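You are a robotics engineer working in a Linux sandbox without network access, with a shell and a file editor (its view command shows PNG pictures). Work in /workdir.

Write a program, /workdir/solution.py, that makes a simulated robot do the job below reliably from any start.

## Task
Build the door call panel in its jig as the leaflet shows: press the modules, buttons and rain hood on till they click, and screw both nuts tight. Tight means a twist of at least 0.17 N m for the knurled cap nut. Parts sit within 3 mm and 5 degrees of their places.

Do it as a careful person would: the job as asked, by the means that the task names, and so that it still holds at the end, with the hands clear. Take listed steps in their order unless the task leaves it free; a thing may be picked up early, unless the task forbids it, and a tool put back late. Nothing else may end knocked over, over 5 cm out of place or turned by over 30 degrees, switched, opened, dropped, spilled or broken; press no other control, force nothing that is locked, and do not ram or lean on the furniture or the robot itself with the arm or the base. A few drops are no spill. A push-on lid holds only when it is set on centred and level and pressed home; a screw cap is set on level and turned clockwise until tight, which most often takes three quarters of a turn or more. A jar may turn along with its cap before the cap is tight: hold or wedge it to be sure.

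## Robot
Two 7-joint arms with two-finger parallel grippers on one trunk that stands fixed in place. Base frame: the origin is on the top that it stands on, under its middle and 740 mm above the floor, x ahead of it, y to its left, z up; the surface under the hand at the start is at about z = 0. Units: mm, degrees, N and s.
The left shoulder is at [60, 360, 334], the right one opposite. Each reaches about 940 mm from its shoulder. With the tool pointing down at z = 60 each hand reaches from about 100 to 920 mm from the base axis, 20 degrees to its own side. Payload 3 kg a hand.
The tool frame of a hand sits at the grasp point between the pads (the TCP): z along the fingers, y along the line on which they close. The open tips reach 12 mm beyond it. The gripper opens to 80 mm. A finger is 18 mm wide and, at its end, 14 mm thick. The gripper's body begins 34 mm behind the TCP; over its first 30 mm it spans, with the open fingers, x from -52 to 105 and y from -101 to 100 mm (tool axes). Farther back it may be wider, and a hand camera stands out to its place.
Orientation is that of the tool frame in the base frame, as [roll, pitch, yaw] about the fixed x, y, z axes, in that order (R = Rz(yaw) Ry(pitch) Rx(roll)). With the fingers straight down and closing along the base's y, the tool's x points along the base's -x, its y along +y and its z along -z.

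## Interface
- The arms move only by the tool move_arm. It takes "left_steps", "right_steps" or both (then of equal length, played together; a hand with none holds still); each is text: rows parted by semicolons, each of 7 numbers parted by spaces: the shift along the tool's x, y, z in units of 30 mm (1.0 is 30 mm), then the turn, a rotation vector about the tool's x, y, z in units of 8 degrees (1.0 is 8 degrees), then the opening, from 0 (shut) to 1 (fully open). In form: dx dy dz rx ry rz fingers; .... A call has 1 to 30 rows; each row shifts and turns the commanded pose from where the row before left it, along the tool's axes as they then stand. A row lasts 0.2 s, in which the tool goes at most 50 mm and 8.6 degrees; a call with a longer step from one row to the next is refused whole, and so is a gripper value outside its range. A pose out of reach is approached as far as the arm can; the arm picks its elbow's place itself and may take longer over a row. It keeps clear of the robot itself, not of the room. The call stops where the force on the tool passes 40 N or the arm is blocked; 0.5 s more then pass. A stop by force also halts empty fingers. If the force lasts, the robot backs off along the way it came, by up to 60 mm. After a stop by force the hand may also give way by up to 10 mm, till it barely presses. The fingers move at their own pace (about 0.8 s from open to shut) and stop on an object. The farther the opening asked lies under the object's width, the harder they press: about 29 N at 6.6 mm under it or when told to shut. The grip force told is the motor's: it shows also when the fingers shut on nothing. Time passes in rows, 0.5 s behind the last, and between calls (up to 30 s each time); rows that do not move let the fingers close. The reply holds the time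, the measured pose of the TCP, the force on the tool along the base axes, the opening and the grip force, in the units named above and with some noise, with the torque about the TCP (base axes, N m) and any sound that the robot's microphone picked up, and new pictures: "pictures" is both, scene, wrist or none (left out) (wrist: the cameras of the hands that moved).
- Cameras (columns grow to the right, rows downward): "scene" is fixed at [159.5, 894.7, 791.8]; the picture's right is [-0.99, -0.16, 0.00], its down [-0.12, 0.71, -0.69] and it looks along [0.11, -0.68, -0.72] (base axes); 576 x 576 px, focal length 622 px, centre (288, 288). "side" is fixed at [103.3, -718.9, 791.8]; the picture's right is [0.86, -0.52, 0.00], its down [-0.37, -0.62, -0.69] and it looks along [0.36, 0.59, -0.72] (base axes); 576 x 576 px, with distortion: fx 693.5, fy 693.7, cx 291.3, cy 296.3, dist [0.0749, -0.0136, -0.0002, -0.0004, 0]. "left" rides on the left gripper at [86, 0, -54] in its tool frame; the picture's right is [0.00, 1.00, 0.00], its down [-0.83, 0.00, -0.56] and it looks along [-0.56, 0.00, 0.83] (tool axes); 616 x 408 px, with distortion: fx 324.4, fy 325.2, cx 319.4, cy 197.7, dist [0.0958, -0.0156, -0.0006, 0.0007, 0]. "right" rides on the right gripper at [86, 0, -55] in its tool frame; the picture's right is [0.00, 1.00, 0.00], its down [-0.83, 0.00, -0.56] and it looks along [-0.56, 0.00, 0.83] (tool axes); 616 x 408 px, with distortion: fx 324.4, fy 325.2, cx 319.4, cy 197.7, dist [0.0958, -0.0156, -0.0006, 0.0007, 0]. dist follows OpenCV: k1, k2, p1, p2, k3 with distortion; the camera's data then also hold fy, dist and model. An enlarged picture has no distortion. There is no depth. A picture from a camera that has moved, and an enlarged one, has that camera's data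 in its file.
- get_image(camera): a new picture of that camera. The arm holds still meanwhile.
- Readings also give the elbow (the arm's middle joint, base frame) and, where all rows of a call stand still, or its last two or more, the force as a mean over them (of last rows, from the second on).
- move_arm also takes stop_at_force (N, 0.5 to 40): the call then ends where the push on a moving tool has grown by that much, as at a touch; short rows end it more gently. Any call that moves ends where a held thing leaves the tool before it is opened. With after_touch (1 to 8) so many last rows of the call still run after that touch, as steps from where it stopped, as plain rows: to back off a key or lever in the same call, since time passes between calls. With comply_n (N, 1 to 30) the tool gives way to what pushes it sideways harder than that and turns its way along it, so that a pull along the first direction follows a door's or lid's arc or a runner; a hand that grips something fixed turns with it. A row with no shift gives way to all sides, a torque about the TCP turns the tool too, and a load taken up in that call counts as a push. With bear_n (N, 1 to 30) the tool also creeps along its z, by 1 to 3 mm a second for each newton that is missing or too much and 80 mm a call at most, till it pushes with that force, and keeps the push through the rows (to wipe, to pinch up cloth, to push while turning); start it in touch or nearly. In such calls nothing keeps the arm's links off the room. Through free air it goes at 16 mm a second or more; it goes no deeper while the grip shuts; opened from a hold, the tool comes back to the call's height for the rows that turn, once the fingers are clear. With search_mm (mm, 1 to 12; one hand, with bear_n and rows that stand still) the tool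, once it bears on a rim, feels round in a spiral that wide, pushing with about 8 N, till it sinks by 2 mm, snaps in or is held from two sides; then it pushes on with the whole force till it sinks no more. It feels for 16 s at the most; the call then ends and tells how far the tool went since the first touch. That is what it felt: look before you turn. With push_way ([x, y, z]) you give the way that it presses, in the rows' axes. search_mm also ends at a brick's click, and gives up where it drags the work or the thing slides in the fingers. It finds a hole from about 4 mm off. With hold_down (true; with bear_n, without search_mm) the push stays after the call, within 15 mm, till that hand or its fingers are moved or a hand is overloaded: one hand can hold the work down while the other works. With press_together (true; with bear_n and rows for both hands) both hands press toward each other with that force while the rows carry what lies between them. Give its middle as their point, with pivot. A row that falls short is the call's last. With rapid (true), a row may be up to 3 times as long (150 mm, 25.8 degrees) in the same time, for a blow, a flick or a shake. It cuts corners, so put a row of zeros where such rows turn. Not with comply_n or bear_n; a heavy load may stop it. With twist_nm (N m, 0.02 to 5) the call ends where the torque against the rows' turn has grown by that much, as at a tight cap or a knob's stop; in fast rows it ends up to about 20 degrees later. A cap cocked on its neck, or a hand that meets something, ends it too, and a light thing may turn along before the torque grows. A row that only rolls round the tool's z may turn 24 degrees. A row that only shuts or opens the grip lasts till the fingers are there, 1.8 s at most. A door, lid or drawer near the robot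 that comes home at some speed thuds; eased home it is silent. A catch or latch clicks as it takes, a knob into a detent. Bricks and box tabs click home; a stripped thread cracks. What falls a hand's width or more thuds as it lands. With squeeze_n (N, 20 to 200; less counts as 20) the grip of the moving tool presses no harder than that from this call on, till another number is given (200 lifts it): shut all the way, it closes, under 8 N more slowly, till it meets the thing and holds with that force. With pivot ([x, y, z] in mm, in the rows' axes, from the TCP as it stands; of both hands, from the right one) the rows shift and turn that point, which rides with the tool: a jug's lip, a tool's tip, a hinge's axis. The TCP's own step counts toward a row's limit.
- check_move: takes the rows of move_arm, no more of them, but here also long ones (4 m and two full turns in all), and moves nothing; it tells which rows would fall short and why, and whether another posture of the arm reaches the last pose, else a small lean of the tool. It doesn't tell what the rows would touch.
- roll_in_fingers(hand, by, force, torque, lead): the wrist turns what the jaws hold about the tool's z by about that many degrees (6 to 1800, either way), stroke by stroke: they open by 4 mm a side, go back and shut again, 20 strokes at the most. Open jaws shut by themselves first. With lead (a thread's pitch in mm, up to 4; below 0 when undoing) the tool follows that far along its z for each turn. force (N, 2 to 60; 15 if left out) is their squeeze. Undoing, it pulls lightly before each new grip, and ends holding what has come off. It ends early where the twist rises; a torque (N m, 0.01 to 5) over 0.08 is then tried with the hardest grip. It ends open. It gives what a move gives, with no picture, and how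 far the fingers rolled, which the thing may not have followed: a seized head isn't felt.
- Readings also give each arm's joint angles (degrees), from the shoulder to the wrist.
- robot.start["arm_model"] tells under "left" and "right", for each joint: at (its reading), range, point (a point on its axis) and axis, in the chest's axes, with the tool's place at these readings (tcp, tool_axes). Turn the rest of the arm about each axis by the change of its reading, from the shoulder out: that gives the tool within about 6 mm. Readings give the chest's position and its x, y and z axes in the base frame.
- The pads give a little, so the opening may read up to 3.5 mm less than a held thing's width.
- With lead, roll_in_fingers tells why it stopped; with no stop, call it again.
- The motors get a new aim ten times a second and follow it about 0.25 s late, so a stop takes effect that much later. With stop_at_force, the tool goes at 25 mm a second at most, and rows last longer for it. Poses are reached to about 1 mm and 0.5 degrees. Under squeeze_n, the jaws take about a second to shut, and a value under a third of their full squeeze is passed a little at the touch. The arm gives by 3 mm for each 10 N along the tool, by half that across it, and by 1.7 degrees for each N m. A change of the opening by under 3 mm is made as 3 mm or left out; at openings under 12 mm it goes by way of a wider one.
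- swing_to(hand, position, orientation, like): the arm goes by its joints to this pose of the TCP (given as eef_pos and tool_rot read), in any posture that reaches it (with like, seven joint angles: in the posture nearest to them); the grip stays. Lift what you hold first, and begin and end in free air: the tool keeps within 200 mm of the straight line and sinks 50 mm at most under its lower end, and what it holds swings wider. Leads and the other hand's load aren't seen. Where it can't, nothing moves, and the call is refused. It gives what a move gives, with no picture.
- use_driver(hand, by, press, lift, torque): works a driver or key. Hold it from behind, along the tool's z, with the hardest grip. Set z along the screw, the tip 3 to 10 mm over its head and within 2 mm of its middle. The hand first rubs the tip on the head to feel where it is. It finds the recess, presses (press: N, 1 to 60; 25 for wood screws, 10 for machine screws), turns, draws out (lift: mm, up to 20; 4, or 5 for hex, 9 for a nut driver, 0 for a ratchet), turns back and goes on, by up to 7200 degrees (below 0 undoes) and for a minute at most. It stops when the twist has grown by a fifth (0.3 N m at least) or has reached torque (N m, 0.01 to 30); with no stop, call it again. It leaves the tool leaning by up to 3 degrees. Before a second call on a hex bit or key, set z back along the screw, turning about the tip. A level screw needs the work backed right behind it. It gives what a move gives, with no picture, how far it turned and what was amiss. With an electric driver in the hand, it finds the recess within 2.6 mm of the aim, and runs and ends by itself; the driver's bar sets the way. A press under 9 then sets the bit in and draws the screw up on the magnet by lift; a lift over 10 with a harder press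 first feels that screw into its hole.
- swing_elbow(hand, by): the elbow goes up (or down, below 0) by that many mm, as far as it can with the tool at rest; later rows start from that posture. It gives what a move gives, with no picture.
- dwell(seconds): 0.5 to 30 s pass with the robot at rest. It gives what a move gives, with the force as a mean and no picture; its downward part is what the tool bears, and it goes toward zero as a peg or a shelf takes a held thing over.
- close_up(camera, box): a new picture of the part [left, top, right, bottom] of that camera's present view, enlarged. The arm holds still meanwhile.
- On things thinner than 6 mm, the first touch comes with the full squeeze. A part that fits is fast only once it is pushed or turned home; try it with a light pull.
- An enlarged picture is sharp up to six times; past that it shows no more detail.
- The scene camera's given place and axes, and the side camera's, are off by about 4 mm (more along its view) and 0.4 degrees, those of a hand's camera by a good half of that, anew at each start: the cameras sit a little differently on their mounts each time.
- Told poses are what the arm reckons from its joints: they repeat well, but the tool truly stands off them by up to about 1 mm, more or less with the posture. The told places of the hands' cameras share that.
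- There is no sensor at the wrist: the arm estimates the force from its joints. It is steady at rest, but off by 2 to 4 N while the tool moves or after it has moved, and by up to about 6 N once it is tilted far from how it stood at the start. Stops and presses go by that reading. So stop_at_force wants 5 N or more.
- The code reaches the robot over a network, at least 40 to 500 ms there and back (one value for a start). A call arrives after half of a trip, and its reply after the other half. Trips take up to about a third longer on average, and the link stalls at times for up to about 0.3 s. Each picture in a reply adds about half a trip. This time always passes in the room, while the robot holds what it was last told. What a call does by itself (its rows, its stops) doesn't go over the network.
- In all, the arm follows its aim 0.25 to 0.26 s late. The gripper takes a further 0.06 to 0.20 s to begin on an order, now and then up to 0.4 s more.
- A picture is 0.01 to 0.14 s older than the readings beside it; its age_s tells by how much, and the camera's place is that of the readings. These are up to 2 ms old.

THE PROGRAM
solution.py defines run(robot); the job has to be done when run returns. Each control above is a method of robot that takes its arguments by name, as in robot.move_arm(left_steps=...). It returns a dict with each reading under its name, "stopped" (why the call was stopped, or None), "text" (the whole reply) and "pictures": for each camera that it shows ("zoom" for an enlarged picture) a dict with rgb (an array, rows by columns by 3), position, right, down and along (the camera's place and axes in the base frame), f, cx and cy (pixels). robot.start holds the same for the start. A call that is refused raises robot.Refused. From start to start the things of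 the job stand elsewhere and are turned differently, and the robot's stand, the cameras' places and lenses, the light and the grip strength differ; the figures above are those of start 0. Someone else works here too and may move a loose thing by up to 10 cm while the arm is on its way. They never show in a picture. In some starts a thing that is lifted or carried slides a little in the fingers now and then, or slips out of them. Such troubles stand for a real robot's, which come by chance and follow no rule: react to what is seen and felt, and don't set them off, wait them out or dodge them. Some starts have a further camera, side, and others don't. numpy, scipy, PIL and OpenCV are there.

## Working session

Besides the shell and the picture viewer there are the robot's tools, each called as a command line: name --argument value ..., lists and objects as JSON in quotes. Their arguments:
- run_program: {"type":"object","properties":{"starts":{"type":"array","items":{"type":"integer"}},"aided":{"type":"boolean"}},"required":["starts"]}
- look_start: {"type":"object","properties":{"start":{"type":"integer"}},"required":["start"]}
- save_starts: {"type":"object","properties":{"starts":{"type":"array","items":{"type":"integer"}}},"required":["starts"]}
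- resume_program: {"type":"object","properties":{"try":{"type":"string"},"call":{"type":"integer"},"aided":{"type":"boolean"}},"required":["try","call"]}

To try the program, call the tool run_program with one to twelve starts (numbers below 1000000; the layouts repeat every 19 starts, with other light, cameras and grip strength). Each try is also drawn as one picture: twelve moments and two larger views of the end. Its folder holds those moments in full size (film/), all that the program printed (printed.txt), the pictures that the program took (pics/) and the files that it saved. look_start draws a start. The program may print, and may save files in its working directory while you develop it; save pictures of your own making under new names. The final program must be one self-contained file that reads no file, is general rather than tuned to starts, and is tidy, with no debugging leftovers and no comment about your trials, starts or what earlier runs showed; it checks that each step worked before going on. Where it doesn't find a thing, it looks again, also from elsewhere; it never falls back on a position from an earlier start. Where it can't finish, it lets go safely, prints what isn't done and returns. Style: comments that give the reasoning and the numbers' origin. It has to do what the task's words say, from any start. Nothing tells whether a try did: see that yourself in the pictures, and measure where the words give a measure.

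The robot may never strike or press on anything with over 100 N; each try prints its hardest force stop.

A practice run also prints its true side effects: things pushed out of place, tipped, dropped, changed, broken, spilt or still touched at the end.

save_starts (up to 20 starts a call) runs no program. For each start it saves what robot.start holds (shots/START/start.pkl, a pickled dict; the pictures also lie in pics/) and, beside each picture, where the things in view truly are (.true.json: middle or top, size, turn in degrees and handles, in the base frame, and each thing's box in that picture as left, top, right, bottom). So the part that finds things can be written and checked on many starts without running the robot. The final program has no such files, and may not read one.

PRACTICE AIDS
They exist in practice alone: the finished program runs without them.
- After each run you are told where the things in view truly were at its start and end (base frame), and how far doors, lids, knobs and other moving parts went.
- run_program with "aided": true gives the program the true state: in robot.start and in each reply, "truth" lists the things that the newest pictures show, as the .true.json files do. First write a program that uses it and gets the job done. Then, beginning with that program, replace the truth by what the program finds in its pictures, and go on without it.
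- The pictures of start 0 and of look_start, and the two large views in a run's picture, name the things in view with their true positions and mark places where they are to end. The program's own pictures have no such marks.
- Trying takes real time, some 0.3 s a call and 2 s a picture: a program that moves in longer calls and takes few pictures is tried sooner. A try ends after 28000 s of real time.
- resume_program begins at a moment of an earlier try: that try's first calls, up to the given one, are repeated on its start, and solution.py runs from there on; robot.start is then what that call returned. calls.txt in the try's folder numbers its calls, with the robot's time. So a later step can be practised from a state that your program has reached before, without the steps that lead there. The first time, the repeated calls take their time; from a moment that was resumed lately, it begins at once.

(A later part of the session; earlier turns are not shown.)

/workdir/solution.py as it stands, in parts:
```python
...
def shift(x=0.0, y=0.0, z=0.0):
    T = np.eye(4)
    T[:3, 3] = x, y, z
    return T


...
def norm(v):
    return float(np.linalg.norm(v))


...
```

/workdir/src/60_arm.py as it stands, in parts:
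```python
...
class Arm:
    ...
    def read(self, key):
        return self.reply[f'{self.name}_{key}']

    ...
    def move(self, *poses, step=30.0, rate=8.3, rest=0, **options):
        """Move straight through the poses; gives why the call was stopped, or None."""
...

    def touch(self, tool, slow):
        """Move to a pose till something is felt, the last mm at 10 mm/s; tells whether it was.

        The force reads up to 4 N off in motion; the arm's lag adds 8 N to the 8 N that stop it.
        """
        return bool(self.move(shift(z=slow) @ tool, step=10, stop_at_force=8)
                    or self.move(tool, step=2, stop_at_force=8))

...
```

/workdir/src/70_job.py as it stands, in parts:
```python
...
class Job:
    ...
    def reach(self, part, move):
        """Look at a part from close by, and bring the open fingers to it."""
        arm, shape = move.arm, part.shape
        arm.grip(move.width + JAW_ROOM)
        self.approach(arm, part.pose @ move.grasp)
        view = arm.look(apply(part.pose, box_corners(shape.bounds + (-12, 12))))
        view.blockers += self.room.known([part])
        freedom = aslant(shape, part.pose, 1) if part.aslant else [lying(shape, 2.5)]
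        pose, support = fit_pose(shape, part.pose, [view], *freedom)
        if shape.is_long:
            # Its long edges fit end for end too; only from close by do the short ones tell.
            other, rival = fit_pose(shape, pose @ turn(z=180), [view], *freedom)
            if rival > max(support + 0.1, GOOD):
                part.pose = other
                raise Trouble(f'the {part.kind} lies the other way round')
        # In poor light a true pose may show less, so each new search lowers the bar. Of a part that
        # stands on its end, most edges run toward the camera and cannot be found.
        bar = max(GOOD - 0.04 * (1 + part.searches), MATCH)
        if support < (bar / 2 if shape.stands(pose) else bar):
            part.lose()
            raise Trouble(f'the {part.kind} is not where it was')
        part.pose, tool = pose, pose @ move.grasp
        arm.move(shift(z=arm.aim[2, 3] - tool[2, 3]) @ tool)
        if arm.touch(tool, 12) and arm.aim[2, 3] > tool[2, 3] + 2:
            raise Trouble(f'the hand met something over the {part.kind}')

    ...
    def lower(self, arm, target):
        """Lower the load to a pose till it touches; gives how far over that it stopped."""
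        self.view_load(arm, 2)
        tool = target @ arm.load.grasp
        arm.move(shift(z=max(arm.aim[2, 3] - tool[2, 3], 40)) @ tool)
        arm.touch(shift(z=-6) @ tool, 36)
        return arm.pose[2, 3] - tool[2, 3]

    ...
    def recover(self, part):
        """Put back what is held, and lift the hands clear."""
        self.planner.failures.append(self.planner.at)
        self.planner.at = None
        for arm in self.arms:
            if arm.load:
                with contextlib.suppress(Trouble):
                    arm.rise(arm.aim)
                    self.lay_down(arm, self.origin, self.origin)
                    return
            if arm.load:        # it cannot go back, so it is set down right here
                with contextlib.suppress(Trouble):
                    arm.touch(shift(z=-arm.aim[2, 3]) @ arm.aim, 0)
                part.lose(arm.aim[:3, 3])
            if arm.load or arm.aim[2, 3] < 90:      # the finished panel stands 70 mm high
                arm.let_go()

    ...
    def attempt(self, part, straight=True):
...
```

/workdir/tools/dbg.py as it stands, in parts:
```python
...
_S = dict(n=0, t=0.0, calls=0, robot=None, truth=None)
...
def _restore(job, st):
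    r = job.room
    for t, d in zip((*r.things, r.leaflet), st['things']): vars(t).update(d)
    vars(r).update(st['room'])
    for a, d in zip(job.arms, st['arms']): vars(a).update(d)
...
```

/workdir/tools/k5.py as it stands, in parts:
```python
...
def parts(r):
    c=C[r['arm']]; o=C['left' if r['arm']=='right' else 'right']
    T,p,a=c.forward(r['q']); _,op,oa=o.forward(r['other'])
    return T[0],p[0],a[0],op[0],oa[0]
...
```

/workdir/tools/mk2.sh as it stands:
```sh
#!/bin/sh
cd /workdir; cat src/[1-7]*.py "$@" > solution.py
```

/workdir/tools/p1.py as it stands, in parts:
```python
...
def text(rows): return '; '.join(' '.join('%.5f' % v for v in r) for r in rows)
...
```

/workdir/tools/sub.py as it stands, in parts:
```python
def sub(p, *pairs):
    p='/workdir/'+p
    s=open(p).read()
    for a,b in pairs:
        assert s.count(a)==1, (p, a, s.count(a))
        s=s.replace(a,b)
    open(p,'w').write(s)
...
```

```bash
cd /workdir/tools; cat > /tmp/e.py <<'E'
from sub import *
sub('src/60_arm.py',
('''    def touch(self, tool, slow):
        """Move to a pose till something is felt, the last mm at 10 mm/s; tells whether it was.
''','''    def touch(self, tool, slow=(0, 0, 0)):
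        """Move to a pose till something is felt, from an offset on at 10 mm/s; tells if it was.
'''),
('self.move(shift(z=slow) @ tool, step=10','self.move(shift(*slow) @ tool, step=10'))
sub('src/70_job.py',
('''        arm.move(shift(z=arm.aim[2, 3] - tool[2, 3]) @ tool)
        if arm.touch(tool, 12) and arm.aim''','''        # For the 18 mm that the pads may overlap the part, they follow its sides, slanted or not.
        up = np.cross(tool[:3, 1], np.cross((0, 0, 1), tool[:3, 1]))
        up *= 18 / norm(up)
        arm.move(shift(*up[:2], arm.aim[2, 3] - tool[2, 3]) @ tool)
        if arm.touch(tool, up) and arm.aim'''),
('arm.touch(shift(z=-6) @ tool, 36)','arm.touch(shift(z=-6) @ tool, (0, 0, 36))'),
('arm.touch(shift(z=-arm.aim[2, 3]) @ arm.aim, 0)','arm.touch(shift(z=-arm.aim[2, 3]) @ arm.aim)'))
E
python3 - < /tmp/e.py; awk 'length>100' ../src/*.py; grep -n "touch(" ../src/*.py; cd ..
python3 - <<'E'
import base64
b=base64.b64encode(open('/workdir/runs/069_start4131/state_0257.pkl','rb').read()).decode()
open('/tmp/tail.py','w').write('''
def _explore(self):
    st = pickle.loads(base64.b64decode(%r))
    for d in st['arms']: d.pop('aim'); d.pop('gap')
    _restore(self, st)
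Job.explore = _explore
def _build(self):
    f = self.parts[9]
    for _ in range(8):
        if not f.fitted and _S['calls'] < 450: self.attempt(f)
Job.build = _build
''' % b)
E
tools/mk2.sh tools/dbg.py /tmp/tail.py; python3 -c "import ast;ast.parse(open('solution.py').read())"
```

```text
../src/60_arm.py:104:    def touch(self, tool, slow=(0, 0, 0)):
../src/70_job.py:113:        if arm.touch(tool, up) and arm.aim[2, 3] > tool[2, 3] + 2:
../src/70_job.py:156:        arm.touch(shift(z=-6) @ tool, (0, 0, 36))
../src/70_job.py:326:                    arm.touch(shift(z=-arm.aim[2, 3]) @ arm.aim)
```

resume_program --try "065_start4131" --call 1584

```text
start 4131: the program ran to its end; ended at 3440 s after 227 calls; force stops 0; side effects: none; picture: runs/070_start4131/film.png
truly, at the start (base frame, mm): panel backplate middle [354.0, 300.0, 21.0], turned -96.0 degrees; long bus board middle [246.0, 691.0, 9.0], turned -9.0 degrees; panel fascia middle [447.0, 261.0, 10.0], turned -93.0 degrees; camera module middle [386.0, -52.0, 13.0], turned 78.0 degrees; speaker module middle [532.0, 88.0, 13.0], turned -166.0 degrees; red flat button middle [305.0, -99.0, 9.0], turned 58.0 degrees; yellow flat button middle [108.0, -218.0, 9.0], turned 135.0 degrees; green flat button middle [294.0, -31.0, 9.0], turned -50.0 degrees; blue flat button middle [132.0, 108.0, 9.0], turned 66.0 degrees; reader module middle [395.0, 7.0, 13.0], turned 73.0 degrees; knurled cap nut middle [199.0, 131.0, 7.0], turned -62.0 degrees; knurled cap nut middle [645.0, 70.0, 7.0], turned 42.0 degrees; rain hood middle [367.0, -230.0, 17.0], turned -63.0 degrees; leaflet middle [641.0, 348.0, 133.0], turned -79.0 degrees; sealed screw tub middle [696.0, -250.0, 32.0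], turned -86.0 degrees; wire reel middle [686.0, -360.0, 24.0], turned -83.0 degrees
truly, at the end (base frame, mm): panel backplate middle [256.0, 250.0, 31.0], turned -90.0 degrees; long bus board middle [255.0, 250.0, 29.0], turned -90.0 degrees; panel fascia middle [255.0, 250.0, 36.0], turned -90.0 degrees; camera module middle [255.0, 348.0, 35.0], turned 92.0 degrees; speaker module middle [255.0, 310.0, 35.0], turned -90.0 degrees; red flat button middle [255.0, 258.0, 35.0], turned 90.0 degrees; yellow flat button middle [255.0, 236.0, 35.0], turned 90.0 degrees; green flat button middle [255.0, 214.0, 35.0], turned -90.0 degrees; blue flat button middle [255.0, 192.0, 35.0], turned 90.0 degrees; reader module middle [255.0, 157.0, 35.0], turned -90.0 degrees; knurled cap nut middle [147.0, 173.0, 7.0], turned -64.0 degrees; knurled cap nut middle [645.0, 70.0, 7.0], turned 42.0 degrees; rain hood middle [367.0, -230.0, 17.0], turned -63.0 degrees
Not done: nut, nut, hood.
```

```bash
cd /workdir; grep -E "PLAN|TROUBLE|CHECK|random|STOP" runs/070_start4131/log.txt | cut -c1-170 | head -30; tools/mk2.sh; cp solution.py solution_071_clean.py; rm -rf src_071; cp -r src src_071; python3 -m pyflakes solution.py 2>&1 | head; python3 -c "import solution"; diff solution_065_clean.py solution.py
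```

```text
   0    0.0 PLAN fascia cpu 11 left cost 16.3 w 48 lean 41/15 G -2.6 0.0 0.0 0.0 15.0 0.0 -> 390.0 200.0 19.5 180.0 0.0 90.0
  12 3033.7   random_route left 8 [-33.  -9.  -3. 171.  47.  50. -38.] [ 20.   5.   7. 156. -29.  30. -36.] [ 3.   13.    2.07]
  27 3058.0 PLAN fascia cpu 15 left cost 10.4 w 48 lean 30/-60 G -5.6 0.0 0.0 0.0 30.0 0.0 -> 394.9 191.6 142.0 -120.0 90.0 0.0
  49 3099.2 PLAN fascia cpu 19 right cost 6.1 w 48 lean 60/-30 G -65.6 0.0 19.5 180.0 30.0 180.0 -> 450.0 140.0 0.0 0.0 0.0 150.0
  86 3175.4 TROUBLE something lies in the way on the table
 100 3199.2 TROUBLE something lies in the way on the table
 164 3320.8 PLAN fascia cpu 35 right cost 0.6 w 48 lean 2/0 G -0.0 0.0 17.5 180.0 0.0 180.0 -> seat
 210 3412.0   CHECK fascia miss 0.7 [-0.12 0.20 -0.51 -0.03 -0.08 0.11]
python3.13: No module named pyflakes
912a913,921
> def box_gap(boxes, poses, *others):
>     """The least gap of some boxes at each pose to sets of spheres, fixed or one for each pose."""
>     back, gaps = np.linalg.inv(poses), []
>     for other in others:
>         local = other[..., :3] @ back[:, :3, :3].transpose(0, 2, 1) + back[:, None, :3, 3]
>         gaps.append((box_distance(boxes, local) - other[..., 3]).min(1))
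>     return np.min(gaps, axis=0)
> 
> 
1260,1261c1269,1270
<     def touch(self, tool, slow):
<         """Move to a pose till something is felt, the last mm at 10 mm/s; tells whether it was.
---
>     def touch(self, tool, slow=(0, 0, 0)):
>         """Move to a pose till something is felt, from an offset on at 10 mm/s; tells if it was.
1265c1274
<         return bool(self.move(shift(z=slow) @ tool, step=10, stop_at_force=8)
---
>         return bool(self.move(shift(*slow) @ tool, step=10, stop_at_force=8)
1289,1292c1298
<         back = np.linalg.inv(self.chain.forward(q)[0])
<         near = np.concatenate([np.broadcast_to(body, (len(q), *body.shape)), links[:, :5]], 1)
<         local = near[..., :3] @ back[:, :3, :3].transpose(0, 2, 1) + back[:, None, :3, 3]
<         hand = (box_distance(hand_boxes(40)[:-1], local) - near[..., 3]).min(1)
---
>         hand = box_gap(hand_boxes(40)[:-1], self.chain.forward(q)[0], body, links[:, :5])
1351,1354c1357,1365
<         """Per posture: how far it keeps off the rest of the robot, and off the room."""
<         links = self.room.link_gap(self.chain.links(q)[:, 5:])
<         hand = self.room.travel_gap(self.chain.forward(q)[0], self.gap, self.load)
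<         return np.c_[self.self_gap(q, self.other.joints), np.minimum(links, hand)]
---
>         """Per posture: how far it keeps off the rest of the robot, how far off the room, and how
>         far it keeps the load off the robot, whose own checks know nothing of a load."""
>         tools, links, load = self.chain.forward(q)[0], self.chain.links(q), np.full(len(q), np.inf)
>         room = np.minimum(self.room.link_gap(links[:, 5:]),
>                           self.room.travel_gap(tools, self.gap, self.load))
>         if self.load:
>             load = box_gap(self.load.thing.shape.bounds, tools @ inverse(self.load.grasp),
>                            self.body(self.other.joints), links[:, :11])
>         return np.c_[self.self_gap(q, self.other.joints), room, load]
1392,1393c1403,1404
<             # A path keeps 5 mm off the robot and 15 mm off the room, or as much as its ends do.
<             needed = np.minimum(self.gaps(np.array([self.joints, goal])).min(0), (5, 15)) - 2
---
>             # A path keeps 5 mm where the robot checks too and 15 mm elsewhere, or what its ends do.
>             needed = np.minimum(self.gaps(np.array([self.joints, goal])).min(0), (5, 15, 15)) - 2
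1700c1711,1712
<         gaps = self.room.box_gaps(shape.bounds, level, self.obstacles, -99, 15)
---
>         gaps = np.minimum(self.room.box_gaps(shape.bounds, level, self.obstacles, -99, 15),
>                           box_gap(shape.bounds, level, self.arms[0].body()))
1730c1742
<                 if best.cost < 5 * (onward + 1) + 0.7 * self.effort or self.effort > 100:
---
>                 if best.cost < 5 * (onward + 1) + 0.7 * self.effort or self.effort > 250:
2026a2039,2044
>         if shape.is_long:
>             # Its long edges fit end for end too; only from close by do the short ones tell.
>             other, rival = fit_pose(shape, pose @ turn(z=180), [view], *freedom)
>             if rival > max(support + 0.1, GOOD):
>                 part.pose = other
>                 raise Trouble(f'the {part.kind} lies the other way round')
2034,2035c2052,2056
<         arm.move(shift(z=arm.aim[2, 3] - tool[2, 3]) @ tool)
<         if arm.touch(tool, 12) and arm.aim[2, 3] > tool[2, 3] + 2:
---
>         # For the 18 mm that the pads may overlap the part, they follow its sides, slanted or not.
>         up = np.cross(tool[:3, 1], np.cross((0, 0, 1), tool[:3, 1]))
>         up *= 18 / norm(up)
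>         arm.move(shift(*up[:2], arm.aim[2, 3] - tool[2, 3]) @ tool)
>         if arm.touch(tool, up) and arm.aim[2, 3] > tool[2, 3] + 2:
2078c2099
<         arm.touch(shift(z=-6) @ tool, 36)
---
>         arm.touch(shift(z=-6) @ tool, (0, 0, 36))
2248c2269
<                     arm.touch(shift(z=-arm.aim[2, 3]) @ arm.aim, 0)
---
>                     arm.touch(shift(z=-arm.aim[2, 3]) @ arm.aim)
```

run_program --starts '[4139,4140,4141,4142,4143,4144,4145,4146,4147,4148,4149,4150]'

```text
start 4139: the program ran to its end; ended at 2101 s after 1346 calls; force stops 1, the hardest at 40 N; side effects: none; picture: runs/071_start4139/film.png
truly, at the start (base frame, mm): panel backplate middle [361.0, 206.0, 21.0], turned -95.0 degrees; long bus board middle [346.0, 639.0, 9.0], turned 23.0 degrees; panel fascia middle [441.0, 260.0, 10.0], turned -89.0 degrees; camera module middle [257.0, 6.0, 13.0], turned 180.0 degrees; speaker module middle [197.0, -206.0, 13.0], turned -97.0 degrees; red flat button middle [496.0, 256.0, 9.0], turned 7.0 degrees; yellow flat button middle [299.0, -148.0, 9.0], turned -168.0 degrees; green flat button middle [498.0, 136.0, 9.0], turned 106.0 degrees; blue flat button middle [106.0, 17.0, 9.0], turned -38.0 degrees; reader module middle [107.0, -139.0, 13.0], turned 99.0 degrees; knurled cap nut middle [495.0, -97.0, 7.0], turned -178.0 degrees; knurled cap nut middle [388.0, -137.0, 7.0], turned 128.0 degrees; rain hood middle [427.0, 4.0, 17.0], turned -45.0 degrees; leaflet middle [635.0, 253.0, 133.0], turned -91.0 degrees; sealed screw tub middle [696.0, -250.0, 32.0], turned -86.0 degrees; wire reel middle [686.0, -360.0, 24.0], turned -83.0 degrees
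truly, at the end (base frame, mm): panel backplate middle [257.0, 250.0, 31.0], turned -90.0 degrees; long bus board middle [257.0, 251.0, 29.0], turned -90.0 degrees; panel fascia middle [257.0, 251.0, 36.0], turned -90.0 degrees; camera module middle [257.0, 349.0, 35.0], turned 91.0 degrees; speaker module middle [257.0, 311.0, 35.0], turned -90.0 degrees; red flat button middle [257.0, 259.0, 35.0], turned -90.0 degrees; yellow flat button middle [257.0, 237.0, 35.0], turned -90.0 degrees; green flat button middle [257.0, 215.0, 35.0], turned 90.0 degrees; blue flat button middle [257.0, 193.0, 35.0], turned -90.0 degrees; reader module middle [257.0, 158.0, 35.0], turned -90.0 degrees; knurled cap nut middle [257.0, 379.0, 52.0], turned -128.0 degrees; knurled cap nut middle [257.0, 121.0, 52.0], turned -140.0 degrees; rain hood middle [256.0, 368.0, 54.0], turned -89.0 degrees
Trying again: the fingers did not close on the camera as planned.
Trying again: the camera is not where it was.
Trying again: the camera does not go onto its seat.
Trying again: the camera is not home yet.
Trying again: the camera is not home yet.
Trying again: the camera is not home yet.
Trying again: the hood is not home yet.
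Trying again: the hood is not home yet.
The panel is built.

start 4140: the program ran to its end; ended at 1839 s after 1204 calls; force stops 0; side effects: none; picture: runs/071_start4140/film.png
truly, at the start (base frame, mm): panel backplate middle [326.0, 310.0, 21.0], turned -90.0 degrees; long bus board middle [196.0, 511.0, 9.0], turned -169.0 degrees; panel fascia middle [431.0, 350.0, 10.0], turned -77.0 degrees; camera module middle [264.0, 47.0, 13.0], turned 149.0 degrees; speaker module middle [328.0, -198.0, 13.0], turned 44.0 degrees; red flat button middle [455.0, -148.0, 9.0], turned 12.0 degrees; yellow flat button middle [176.0, 83.0, 9.0], turned -4.0 degrees; green flat button middle [343.0, -75.0, 9.0], turned 0.0 degrees; blue flat button middle [173.0, -21.0, 9.0], turned 126.0 degrees; reader module middle [399.0, 73.0, 13.0], turned -115.0 degrees; knurled cap nut middle [193.0, 206.0, 7.0], turned 49.0 degrees; knurled cap nut middle [97.0, -11.0, 7.0], turned -42.0 degrees; rain hood middle [411.0, -49.0, 17.0], turned -100.0 degrees; leaflet middle [637.0, 133.0, 133.0], turned -87.0 degrees; sealed screw tub middle [696.0, -250.0, 32.0], turned -86.0 degrees; product box middle [696.0, 750.0, 30.0], turned -93.0 degrees
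truly, at the end (base frame, mm): panel backplate middle [257.0, 250.0, 31.0], turned -90.0 degrees; long bus board middle [257.0, 250.0, 29.0], turned -90.0 degrees; panel fascia middle [257.0, 250.0, 36.0], turned -90.0 degrees; camera module middle [257.0, 348.0, 35.0], turned -90.0 degrees; speaker module middle [257.0, 310.0, 35.0], turned -90.0 degrees; red flat button middle [257.0, 258.0, 35.0], turned 90.0 degrees; yellow flat button middle [257.0, 236.0, 35.0], turned -90.0 degrees; green flat button middle [257.0, 214.0, 35.0], turned 90.0 degrees; blue flat button middle [257.0, 192.0, 35.0], turned 90.0 degrees; reader module middle [257.0, 157.0, 35.0], turned 90.0 degrees; knurled cap nut middle [257.0, 379.0, 52.0], turned -22.0 degrees; knurled cap nut middle [257.0, 121.0, 52.0], turned 16.0 degrees; rain hood middle [257.0, 368.0, 54.0], turned -89.0 degrees
Trying again: the camera is not home yet.
Trying again: the camera is not home yet.
Trying again: the green slipped out of the fingers.
Trying again: the hood is not home yet.
The panel is built.

start 4141: the program ran to its end; ended at 2701 s after 1456 calls; force stops 1, the hardest at 51 N; side effects: none; picture: runs/071_start4141/film.png
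truly, at the start (base frame, mm): panel backplate middle [345.0, 41.0, 21.0], turned -96.0 degrees; long bus board middle [322.0, 329.0, 9.0], turned -51.0 degrees; panel fascia middle [456.0, 91.0, 10.0], turned -89.0 degrees; camera module middle [460.0, -260.0, 13.0], turned 108.0 degrees; speaker module middle [363.0, -207.0, 13.0], turned 60.0 degrees; red flat button middle [487.0, -194.0, 9.0], turned -22.0 degrees; yellow flat button middle [432.0, -330.0, 9.0], turned 47.0 degrees; green flat button middle [173.0, -79.0, 9.0], turned 138.0 degrees; blue flat button middle [431.0, -190.0, 9.0], turned 97.0 degrees; reader module middle [489.0, -110.0, 13.0], turned 141.0 degrees; knurled cap nut middle [279.0, -226.0, 7.0], turned -1.0 degrees; knurled cap nut middle [359.0, -431.0, 7.0], turned 85.0 degrees; rain hood middle [70.0, -211.0, 17.0], turned 42.0 degrees; leaflet middle [666.0, 24.0, 133.0], turned -93.0 degrees; sealed screw tub middle [696.0, -450.0, 32.0], turned -86.0 degrees; wire reel middle [686.0, -560.0, 24.0], turned -83.0 degrees
truly, at the end (base frame, mm): panel backplate middle [256.0, 49.0, 31.0], turned -90.0 degrees; long bus board middle [255.0, 49.0, 29.0], turned -90.0 degrees; panel fascia middle [256.0, 49.0, 36.0], turned -90.0 degrees; camera module middle [255.0, 147.0, 35.0], turned 90.0 degrees; speaker module middle [255.0, 109.0, 35.0], turned 90.0 degrees; red flat button middle [255.0, 57.0, 35.0], turned 90.0 degrees; yellow flat button middle [255.0, 35.0, 35.0], turned 90.0 degrees; green flat button middle [255.0, 13.0, 35.0], turned 90.0 degrees; blue flat button middle [255.0, -9.0, 35.0], turned -90.0 degrees; reader module middle [255.0, -44.0, 35.0], turned -90.0 degrees; knurled cap nut middle [256.0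, -80.0, 52.0], turned -101.0 degrees; knurled cap nut middle [255.0, 178.0, 52.0], turned -85.0 degrees; rain hood middle [256.0, 166.0, 54.0], turned -90.0 degrees
Trying again: the board slipped out of the fingers.
Trying again: the camera slipped out of the fingers.
Trying again: the camera is not where it was.
Trying again: the camera does not go onto its seat.
Trying again: the yellow slipped out of the fingers.
Trying again: the yellow slipped out of the fingers.
Trying again: the nut slipped out of the fingers.
The panel is built.

start 4142: the program ran to its end; ended at 1582 s after 972 calls; force stops 1, the hardest at 40 N; side effects: none; picture: runs/071_start4142/film.png
truly, at the start (base frame, mm): panel backplate middle [335.0, 101.0, 21.0], turned -94.0 degrees; long bus board middle [348.0, 469.0, 9.0], turned 87.0 degrees; panel fascia middle [432.0, 94.0, 10.0], turned -81.0 degrees; camera module middle [631.0, -230.0, 13.0], turned 68.0 degrees; speaker module middle [367.0, -191.0, 13.0], turned 137.0 degrees; red flat button middle [372.0, -246.0, 9.0], turned -1.0 degrees; yellow flat button middle [458.0, -270.0, 9.0], turned -118.0 degrees; green flat button middle [318.0, -113.0, 9.0], turned 31.0 degrees; blue flat button middle [188.0, 102.0, 9.0], turned 135.0 degrees; reader module middle [181.0, -202.0, 13.0], turned -134.0 degrees; knurled cap nut middle [455.0, -219.0, 7.0], turned 49.0 degrees; knurled cap nut middle [457.0, -159.0, 7.0], turned -128.0 degrees; rain hood middle [302.0, -286.0, 17.0], turned -149.0 degrees; leaflet middle [629.0, 195.0, 133.0], turned -96.0 degrees; wire reel middle [686.0, -510.0, 24.0], turned -83.0 degrees; sealed screw tub middle [696.0, -400.0, 32.0], turned -86.0 degrees
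truly, at the end (base frame, mm): panel backplate middle [255.0, 99.0, 31.0], turned -90.0 degrees; long bus board middle [255.0, 100.0, 29.0], turned -90.0 degrees; panel fascia middle [255.0, 100.0, 36.0], turned -90.0 degrees; camera module middle [255.0, 198.0, 35.0], turned -90.0 degrees; speaker module middle [255.0, 160.0, 35.0], turned -90.0 degrees; red flat button middle [255.0, 108.0, 35.0], turned -91.0 degrees; yellow flat button middle [255.0, 86.0, 35.0], turned 90.0 degrees; green flat button middle [255.0, 64.0, 35.0], turned -90.0 degrees; blue flat button middle [255.0, 42.0, 35.0], turned -90.0 degrees; reader module middle [255.0, 7.0, 35.0], turned -90.0 degrees; knurled cap nut middle [255.0, 228.0, 52.0], turned -167.0 degrees; knurled cap nut middle [255.0, -30.0, 52.0], turned -65.0 degrees; rain hood middle [255.0, 217.0, 54.0], turned -90.0 degrees
Trying again: the camera does not go onto its seat.
Trying again: the blue slipped out of the fingers.
The panel is built.

start 4143: the program ran to its end; ended at 2696 s after 1398 calls; force stops 1, the hardest at 41 N; side effects: none; picture: runs/071_start4143/film.png
truly, at the start (base frame, mm): panel backplate middle [339.0, 197.0, 21.0], turned -95.0 degrees; long bus board middle [246.0, 518.0, 9.0], turned -19.0 degrees; panel fascia middle [460.0, 156.0, 10.0], turned 97.0 degrees; camera module middle [120.0, -23.0, 13.0], turned 123.0 degrees; speaker module middle [339.0, -88.0, 13.0], turned 51.0 degrees; red flat button middle [372.0, -188.0, 9.0], turned -35.0 degrees; yellow flat button middle [92.0, -154.0, 9.0], turned -126.0 degrees; green flat button middle [485.0, -287.0, 9.0], turned -26.0 degrees; blue flat button middle [305.0, -252.0, 9.0], turned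 -57.0 degrees; reader module middle [238.0, -162.0, 13.0], turned -54.0 degrees; knurled cap nut middle [238.0, -37.0, 7.0], turned 98.0 degrees; knurled cap nut middle [280.0, -95.0, 7.0], turned 159.0 degrees; rain hood middle [455.0, -220.0, 17.0], turned 174.0 degrees; leaflet middle [642.0, 131.0, 133.0], turned -98.0 degrees; sealed screw tub middle [696.0, -350.0, 32.0], turned -86.0 degrees; wire reel middle [686.0, -460.0, 24.0], turned -83.0 degrees
truly, at the end (base frame, mm): panel backplate middle [256.0, 149.0, 31.0], turned -90.0 degrees; long bus board middle [256.0, 149.0, 29.0], turned -90.0 degrees; panel fascia middle [256.0, 149.0, 36.0], turned -90.0 degrees; camera module middle [255.0, 247.0, 35.0], turned 91.0 degrees; speaker module middle [256.0, 209.0, 35.0], turned 91.0 degrees; red flat button middle [256.0, 157.0, 35.0], turned 90.0 degrees; yellow flat button middle [256.0, 135.0, 35.0], turned 90.0 degrees; green flat button middle [256.0, 113.0, 35.0], turned -90.0 degrees; blue flat button middle [256.0, 91.0, 35.0], turned -89.0 degrees; reader module middle [257.0, 56.0, 35.0], turned 90.0 degrees; knurled cap nut middle [255.0, 278.0, 52.0], turned -61.0 degrees; knurled cap nut middle [256.0, 20.0, 52.0], turned -75.0 degrees; rain hood middle [256.0, 267.0, 54.0], turned -90.0 degrees
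Trying again: the camera does not go onto its seat.
Trying again: the speaker slipped out of the fingers.
Trying again: the speaker slipped out of the fingers.
Trying again: the yellow slipped out of the fingers.
Trying again: the green slipped out of the fingers.
Trying again: the blue slipped out of the fingers.
The panel is built.

start 4144: the program ran to its end; ended at 1930 s after 993 calls; force stops 0; side effects: none; picture: runs/071_start4144/film.png
truly, at the start (base frame, mm): panel backplate middle [330.0, 84.0, 21.0], turned -90.0 degrees; long bus board middle [461.0, 369.0, 9.0], turned -9.0 degrees; panel fascia middle [471.0, 118.0, 10.0], turned -91.0 degrees; camera module middle [324.0, -313.0, 13.0], turned -162.0 degrees; speaker module middle [529.0, -307.0, 13.0], turned 99.0 degrees; red flat button middle [345.0, -129.0, 9.0], turned -70.0 degrees; yellow flat button middle [401.0, 20.0, 9.0], turned -20.0 degrees; green flat button middle [428.0, -281.0, 9.0], turned -62.0 degrees; blue flat button middle [472.0, -382.0, 9.0], turned -151.0 degrees; reader module middle [477.0, -178.0, 13.0], turned -149.0 degrees; knurled cap nut middle [403.0, -218.0, 7.0], turned -68.0 degrees; knurled cap nut middle [164.0, -16.0, 7.0], turned -79.0 degrees; rain hood middle [306.0, -222.0, 17.0], turned -94.0 degrees; leaflet middle [648.0, 35.0, 133.0], turned -87.0 degrees; sealed screw tub middle [696.0, -450.0, 32.0], turned -86.0 degrees; wire reel middle [686.0, -560.0, 24.0], turned -83.0 degrees
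truly, at the end (base frame, mm): panel backplate middle [256.0, 50.0, 31.0], turned -90.0 degrees; long bus board middle [256.0, 50.0, 29.0], turned -90.0 degrees; panel fascia middle [256.0, 49.0, 36.0], turned -90.0 degrees; camera module middle [256.0, 148.0, 35.0], turned -90.0 degrees; speaker module middle [256.0, 110.0, 35.0], turned 90.0 degrees; red flat button middle [256.0, 58.0, 35.0], turned -89.0 degrees; yellow flat button middle [256.0, 36.0, 35.0], turned -90.0 degrees; green flat button middle [256.0, 14.0, 35.0], turned -90.0 degrees; blue flat button middle [256.0, -8.0, 35.0], turned 90.0 degrees; reader module middle [256.0, -43.0, 35.0], turned 90.0 degrees; knurled cap nut middle [257.0, -79.0, 52.0], turned -67.0 degrees; knurled cap nut middle [255.0, 179.0, 52.0], turned -166.0 degrees; rain hood middle [256.0, 167.0, 54.0], turned -90.0 degrees
Trying again: the camera does not go onto its seat.
The panel is built.

start 4145: the program ran to its end; ended at 1827 s after 1201 calls; force stops 0; side effects: none; picture: runs/071_start4145/film.png
truly, at the start (base frame, mm): panel backplate middle [388.0, 16.0, 21.0], turned -90.0 degrees; long bus board middle [171.0, 201.0, 9.0], turned 59.0 degrees; panel fascia middle [457.0, 119.0, 10.0], turned -92.0 degrees; camera module middle [445.0, -127.0, 13.0], turned 9.0 degrees; speaker module middle [191.0, -313.0, 13.0], turned 113.0 degrees; red flat button middle [467.0, -310.0, 9.0], turned 70.0 degrees; yellow flat button middle [385.0, -396.0, 9.0], turned -102.0 degrees; green flat button middle [172.0, -235.0, 9.0], turned -17.0 degrees; blue flat button middle [365.0, -215.0, 9.0], turned -162.0 degrees; reader module middle [486.0, -393.0, 13.0], turned 55.0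 degrees; knurled cap nut middle [349.0, -313.0, 7.0], turned 65.0 degrees; knurled cap nut middle [441.0, -234.0, 7.0], turned 109.0 degrees; rain hood middle [247.0, -526.0, 17.0], turned -85.0 degrees; leaflet middle [645.0, -1.0, 133.0], turned -98.0 degrees; sealed screw tub middle [696.0, -550.0, 32.0], turned -86.0 degrees; wire reel middle [686.0, -660.0, 24.0], turned -83.0 degrees
truly, at the end (base frame, mm): panel backplate middle [256.0, -50.0, 31.0], turned -90.0 degrees; long bus board middle [256.0, -50.0, 29.0], turned -90.0 degrees; panel fascia middle [256.0, -51.0, 36.0], turned -90.0 degrees; camera module middle [256.0, 48.0, 35.0], turned 90.0 degrees; speaker module middle [256.0, 10.0, 35.0], turned 90.0 degrees; red flat button middle [256.0, -42.0, 35.0], turned -90.0 degrees; yellow flat button middle [256.0, -64.0, 35.0], turned 90.0 degrees; green flat button middle [256.0, -86.0, 35.0], turned -90.0 degrees; blue flat button middle [256.0, -108.0, 35.0], turned 90.0 degrees; reader module middle [257.0, -143.0, 35.0], turned 90.0 degrees; knurled cap nut middle [255.0, 79.0, 52.0], turned 144.0 degrees; knurled cap nut middle [257.0, -179.0, 52.0], turned 178.0 degrees; rain hood middle [256.0, 67.0, 54.0], turned -90.0 degrees
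Trying again: the backplate slipped out of the fingers.
Trying again: the camera slipped out of the fingers.
Trying again: the camera does not go onto its seat.
The panel is built.

start 4146: the program ran to its end; ended at 1802 s after 1138 calls; force stops 0; side effects: none; picture: runs/071_start4146/film.png
truly, at the start (base frame, mm): panel backplate middle [356.0, 270.0, 21.0], turned -88.0 degrees; long bus board middle [169.0, 540.0, 9.0], turned -116.0 degrees; panel fascia middle [435.0, 274.0, 10.0], turned -88.0 degrees; camera module middle [513.0, -26.0, 13.0], turned 7.0 degrees; speaker module middle [205.0, -93.0, 13.0], turned -92.0 degrees; red flat button middle [155.0, 136.0, 9.0], turned -134.0 degrees; yellow flat button middle [440.0, -92.0, 9.0], turned 38.0 degrees; green flat button middle [517.0, 101.0, 9.0], turned 161.0 degrees; blue flat button middle [142.0, 36.0, 9.0], turned 104.0 degrees; reader module middle [407.0, 65.0, 13.0], turned -173.0 degrees; knurled cap nut middle [38.0, -77.0, 7.0], turned 84.0 degrees; knurled cap nut middle [373.0, 7.0, 7.0], turned 46.0 degrees; rain hood middle [415.0, -176.0, 17.0], turned 96.0 degrees; leaflet middle [643.0, 364.0, 133.0], turned -97.0 degrees; sealed screw tub middle [696.0, -250.0, 32.0], turned -86.0 degrees; wire reel middle [686.0, -360.0, 24.0], turned -83.0 degrees
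truly, at the end (base frame, mm): panel backplate middle [257.0, 250.0, 31.0], turned -90.0 degrees; long bus board middle [257.0, 251.0, 29.0], turned -90.0 degrees; panel fascia middle [257.0, 251.0, 36.0], turned -90.0 degrees; camera module middle [257.0, 349.0, 35.0], turned 90.0 degrees; speaker module middle [257.0, 311.0, 35.0], turned 90.0 degrees; red flat button middle [257.0, 259.0, 35.0], turned -90.0 degrees; yellow flat button middle [257.0, 237.0, 35.0], turned -90.0 degrees; green flat button middle [257.0, 215.0, 35.0], turned 90.0 degrees; blue flat button middle [257.0, 193.0, 35.0], turned -90.0 degrees; reader module middle [257.0, 158.0, 35.0], turned -90.0 degrees; knurled cap nut middle [257.0, 379.0, 52.0], turned 55.0 degrees; knurled cap nut middle [257.0, 121.0, 52.0], turned -2.0 degrees; rain hood middle [257.0, 368.0, 54.0], turned -89.0 degrees
Trying again: the camera does not go onto its seat.
Trying again: the hood is not home yet.
The panel is built.

start 4147: the program ran to its end; ended at 1814 s after 1185 calls; force stops 0; side effects: none; picture: runs/071_start4147/film.png
truly, at the start (base frame, mm): panel backplate middle [359.0, 318.0, 21.0], turned -81.0 degrees; long bus board middle [277.0, 593.0, 9.0], turned 48.0 degrees; panel fascia middle [468.0, 442.0, 10.0], turned -88.0 degrees; camera module middle [505.0, -20.0, 13.0], turned -48.0 degrees; speaker module middle [295.0, -129.0, 13.0], turned 125.0 degrees; red flat button middle [102.0, 202.0, 9.0], turned 68.0 degrees; yellow flat button middle [129.0, 64.0, 9.0], turned -22.0 degrees; green flat button middle [442.0, 224.0, 9.0], turned 42.0 degrees; blue flat button middle [381.0, 113.0, 9.0], turned 149.0 degrees; reader module middle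 [277.0, -266.0, 13.0], turned 7.0 degrees; knurled cap nut middle [417.0, -231.0, 7.0], turned -146.0 degrees; knurled cap nut middle [220.0, 25.0, 7.0], turned -175.0 degrees; rain hood middle [343.0, -39.0, 17.0], turned -37.0 degrees; sealed screw tub middle [696.0, -250.0, 32.0], turned -86.0 degrees; wire reel middle [686.0, -360.0, 24.0], turned -83.0 degrees; leaflet middle [646.0, 265.0, 133.0], turned -91.0 degrees
truly, at the end (base frame, mm): panel backplate middle [256.0, 251.0, 31.0], turned -90.0 degrees; long bus board middle [256.0, 251.0, 29.0], turned -90.0 degrees; panel fascia middle [256.0, 250.0, 36.0], turned -90.0 degrees; camera module middle [256.0, 349.0, 35.0], turned 90.0 degrees; speaker module middle [256.0, 311.0, 35.0], turned 90.0 degrees; red flat button middle [256.0, 259.0, 35.0], turned 90.0 degrees; yellow flat button middle [256.0, 237.0, 35.0], turned 90.0 degrees; green flat button middle [256.0, 215.0, 35.0], turned -90.0 degrees; blue flat button middle [256.0, 193.0, 35.0], turned -90.0 degrees; reader module middle [257.0, 158.0, 35.0], turned -91.0 degrees; knurled cap nut middle [257.0, 122.0, 52.0], turned -74.0 degrees; knurled cap nut middle [256.0, 380.0, 52.0], turned 30.0 degrees; rain hood middle [257.0, 368.0, 54.0], turned -89.0 degrees
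Trying again: the camera is not home yet.
Trying again: the camera is not home yet.
Trying again: the hood is not home yet.
The panel is built.

start 4148: the program ran to its end; ended at 1689 s after 993 calls; force stops 1, the hardest at 44 N; side effects: none; picture: runs/071_start4148/film.png
truly, at the start (base frame, mm): panel backplate middle [344.0, 181.0, 21.0], turned -88.0 degrees; long bus board middle [357.0, 591.0, 9.0], turned 127.0 degrees; panel fascia middle [439.0, 266.0, 10.0], turned 87.0 degrees; camera module middle [300.0, -125.0, 13.0], turned 167.0 degrees; speaker module middle [400.0, -5.0, 13.0], turned -120.0 degrees; red flat button middle [246.0, -73.0, 9.0], turned 115.0 degrees; yellow flat button middle [304.0, -58.0, 9.0], turned -18.0 degrees; green flat button middle [368.0, -145.0, 9.0], turned 98.0 degrees; blue flat button middle [493.0, -303.0, 9.0], turned 33.0 degrees; reader module middle [187.0, -62.0, 13.0], turned 76.0 degrees; knurled cap nut middle [374.0, -213.0, 7.0], turned -174.0 degrees; knurled cap nut middle [454.0, 47.0, 7.0], turned 1.0 degrees; rain hood middle [450.0, -202.0, 17.0], turned 116.0 degrees; leaflet middle [656.0, 157.0, 133.0], turned -84.0 degrees; sealed screw tub middle [696.0, -350.0, 32.0], turned -86.0 degrees; wire reel middle [686.0, -460.0, 24.0], turned -83.0 degrees
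truly, at the end (base frame, mm): panel backplate middle [257.0, 149.0, 31.0], turned -90.0 degrees; long bus board middle [257.0, 149.0, 29.0], turned -90.0 degrees; panel fascia middle [257.0, 149.0, 36.0], turned -90.0 degrees; camera module middle [257.0, 247.0, 35.0], turned -90.0 degrees; speaker module middle [257.0, 209.0, 35.0], turned -90.0 degrees; red flat button middle [257.0, 157.0, 35.0], turned -91.0 degrees; yellow flat button middle [257.0, 135.0, 35.0], turned -90.0 degrees; green flat button middle [257.0, 113.0, 35.0], turned -90.0 degrees; blue flat button middle [257.0, 91.0, 35.0], turned -89.0 degrees; reader module middle [257.0, 56.0, 35.0], turned 90.0 degrees; knurled cap nut middle [257.0, 20.0, 52.0], turned -57.0 degrees; knurled cap nut middle [257.0, 278.0, 52.0], turned -19.0 degrees; rain hood middle [257.0, 267.0, 54.0], turned -90.0 degrees
Trying again: the camera does not go onto its seat.
Trying again: the hood slipped out of the fingers.
The panel is built.

start 4149: the program ran to its end; ended at 2212 s after 1060 calls; force stops 0; side effects: none; picture: runs/071_start4149/film.png
truly, at the start (base frame, mm): panel backplate middle [353.0, 278.0, 21.0], turned 97.0 degrees; long bus board middle [418.0, 579.0, 9.0], turned 92.0 degrees; panel fascia middle [437.0, 223.0, 10.0], turned -89.0 degrees; camera module middle [299.0, -210.0, 13.0], turned 178.0 degrees; speaker module middle [407.0, -58.0, 13.0], turned 160.0 degrees; red flat button middle [158.0, -120.0, 9.0], turned -129.0 degrees; yellow flat button middle [327.0, 71.0, 9.0], turned 134.0 degrees; green flat button middle [176.0, 105.0, 9.0], turned -99.0 degrees; blue flat button middle [548.0, -178.0, 9.0], turned 93.0 degrees; reader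 module middle [470.0, -39.0, 13.0], turned -141.0 degrees; knurled cap nut middle [320.0, -55.0, 7.0], turned -62.0 degrees; knurled cap nut middle [404.0, 6.0, 7.0], turned 153.0 degrees; rain hood middle [97.0, 118.0, 17.0], turned -168.0 degrees; leaflet middle [629.0, 262.0, 133.0], turned -76.0 degrees; sealed screw tub middle [696.0, -300.0, 32.0], turned -86.0 degrees
truly, at the end (base frame, mm): panel backplate middle [256.0, 200.0, 31.0], turned -90.0 degrees; long bus board middle [257.0, 200.0, 29.0], turned -90.0 degrees; panel fascia middle [257.0, 199.0, 36.0], turned -90.0 degrees; camera module middle [257.0, 298.0, 35.0], turned 90.0 degrees; speaker module middle [257.0, 260.0, 35.0], turned -90.0 degrees; red flat button middle [257.0, 208.0, 35.0], turned 90.0 degrees; yellow flat button middle [257.0, 186.0, 35.0], turned -90.0 degrees; green flat button middle [256.0, 164.0, 35.0], turned 90.0 degrees; blue flat button middle [256.0, 142.0, 35.0], turned 89.0 degrees; reader module middle [256.0, 107.0, 35.0], turned 90.0 degrees; knurled cap nut middle [256.0, 71.0, 52.0], turned 152.0 degrees; knurled cap nut middle [257.0, 329.0, 52.0], turned -160.0 degrees; rain hood middle [257.0, 317.0, 54.0], turned -90.0 degrees
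Trying again: the board is not where it was.
Trying again: the hood is not home yet.
The panel is built.

start 4150: the program ran to its end; ended at 2083 s after 1283 calls; force stops 0; side effects: none; picture: runs/071_start4150/film.png
truly, at the start (base frame, mm): panel backplate middle [353.0, 301.0, 21.0], turned -96.0 degrees; long bus board middle [245.0, 691.0, 9.0], turned -9.0 degrees; panel fascia middle [447.0, 261.0, 10.0], turned -93.0 degrees; camera module middle [386.0, -52.0, 13.0], turned 78.0 degrees; speaker module middle [532.0, 88.0, 13.0], turned -166.0 degrees; red flat button middle [305.0, -99.0, 9.0], turned 58.0 degrees; yellow flat button middle [108.0, -218.0, 9.0], turned 135.0 degrees; green flat button middle [294.0, -31.0, 9.0], turned -50.0 degrees; blue flat button middle [132.0, 108.0, 9.0], turned 66.0 degrees; reader module middle [395.0, 7.0, 13.0], turned 73.0 degrees; knurled cap nut middle [199.0, 131.0, 7.0], turned -62.0 degrees; knurled cap nut middle [645.0, 70.0, 7.0], turned 42.0 degrees; rain hood middle [367.0, -230.0, 17.0], turned -63.0 degrees; leaflet middle [641.0, 348.0, 133.0], turned -79.0 degrees; sealed screw tub middle [696.0, -250.0, 32.0], turned -86.0 degrees; wire reel middle [686.0, -360.0, 24.0], turned -83.0 degrees
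truly, at the end (base frame, mm): panel backplate middle [257.0, 251.0, 31.0], turned -90.0 degrees; panel fascia middle [257.0, 251.0, 36.0], turned -90.0 degrees; camera module middle [257.0, 349.0, 35.0], turned 92.0 degrees; speaker module middle [257.0, 311.0, 35.0], turned -90.0 degrees; red flat button middle [257.0, 259.0, 35.0], turned -90.0 degrees; yellow flat button middle [257.0, 237.0, 35.0], turned -91.0 degrees; green flat button middle [257.0, 215.0, 35.0], turned -90.0 degrees; blue flat button middle [257.0, 193.0, 35.0], turned 90.0 degrees; reader module middle [257.0, 158.0, 35.0], turned 90.0 degrees; knurled cap nut middle [257.0, 122.0, 52.0], turned 148.0 degrees; knurled cap nut middle [257.0, 380.0, 52.0], turned -163.0 degrees; rain hood middle [257.0, 369.0, 54.0], turned -89.0 degrees
Trying again: the camera does not go onto its seat.
Trying again: the camera is not where it was.
Trying again: the camera does not go onto its seat.
Trying again: the camera is not home yet.
Trying again: the camera is not home yet.
Trying again: the hood is not home yet.
The panel is built.
```

```bash
cd /workdir; cmp solution.py solution_071_clean.py && cmp solution.py runs/071_start4150/solution.py && echo "solution.py is the tested build"; python3 - <<'E'
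from PIL import Image, ImageDraw
import glob
M=Image.new('RGB',(1600,1200))
for k,n in enumerate(range(4139,4151)):
    p=sorted(glob.glob('runs/071_start%d/pics/*_zoom.png'%n),key=lambda p:int(p.split('/')[-1].split('_')[0]))[-1]
    f=Image.open(sorted(glob.glob('runs/071_start%d/film/11_*'%n))[0]).convert('RGB')
    im=f.crop((120,0,520,400)); ImageDraw.Draw(im).text((5,5),str(n),fill='yellow'); M.paste(im,(k%4*400,k//4*400))
M.save('/tmp/ends.png')
E
cat runs/071_start41*/printed.txt | grep -c slipped; grep -l slipped runs/071_start41*/printed.txt | wc -l; grep -nE "open\(|pickle|truth|import os|TODO|4131" solution.py; awk 'length>100' solution.py | wc -l
```

```text
solution.py is the tested build
15
6
0
```

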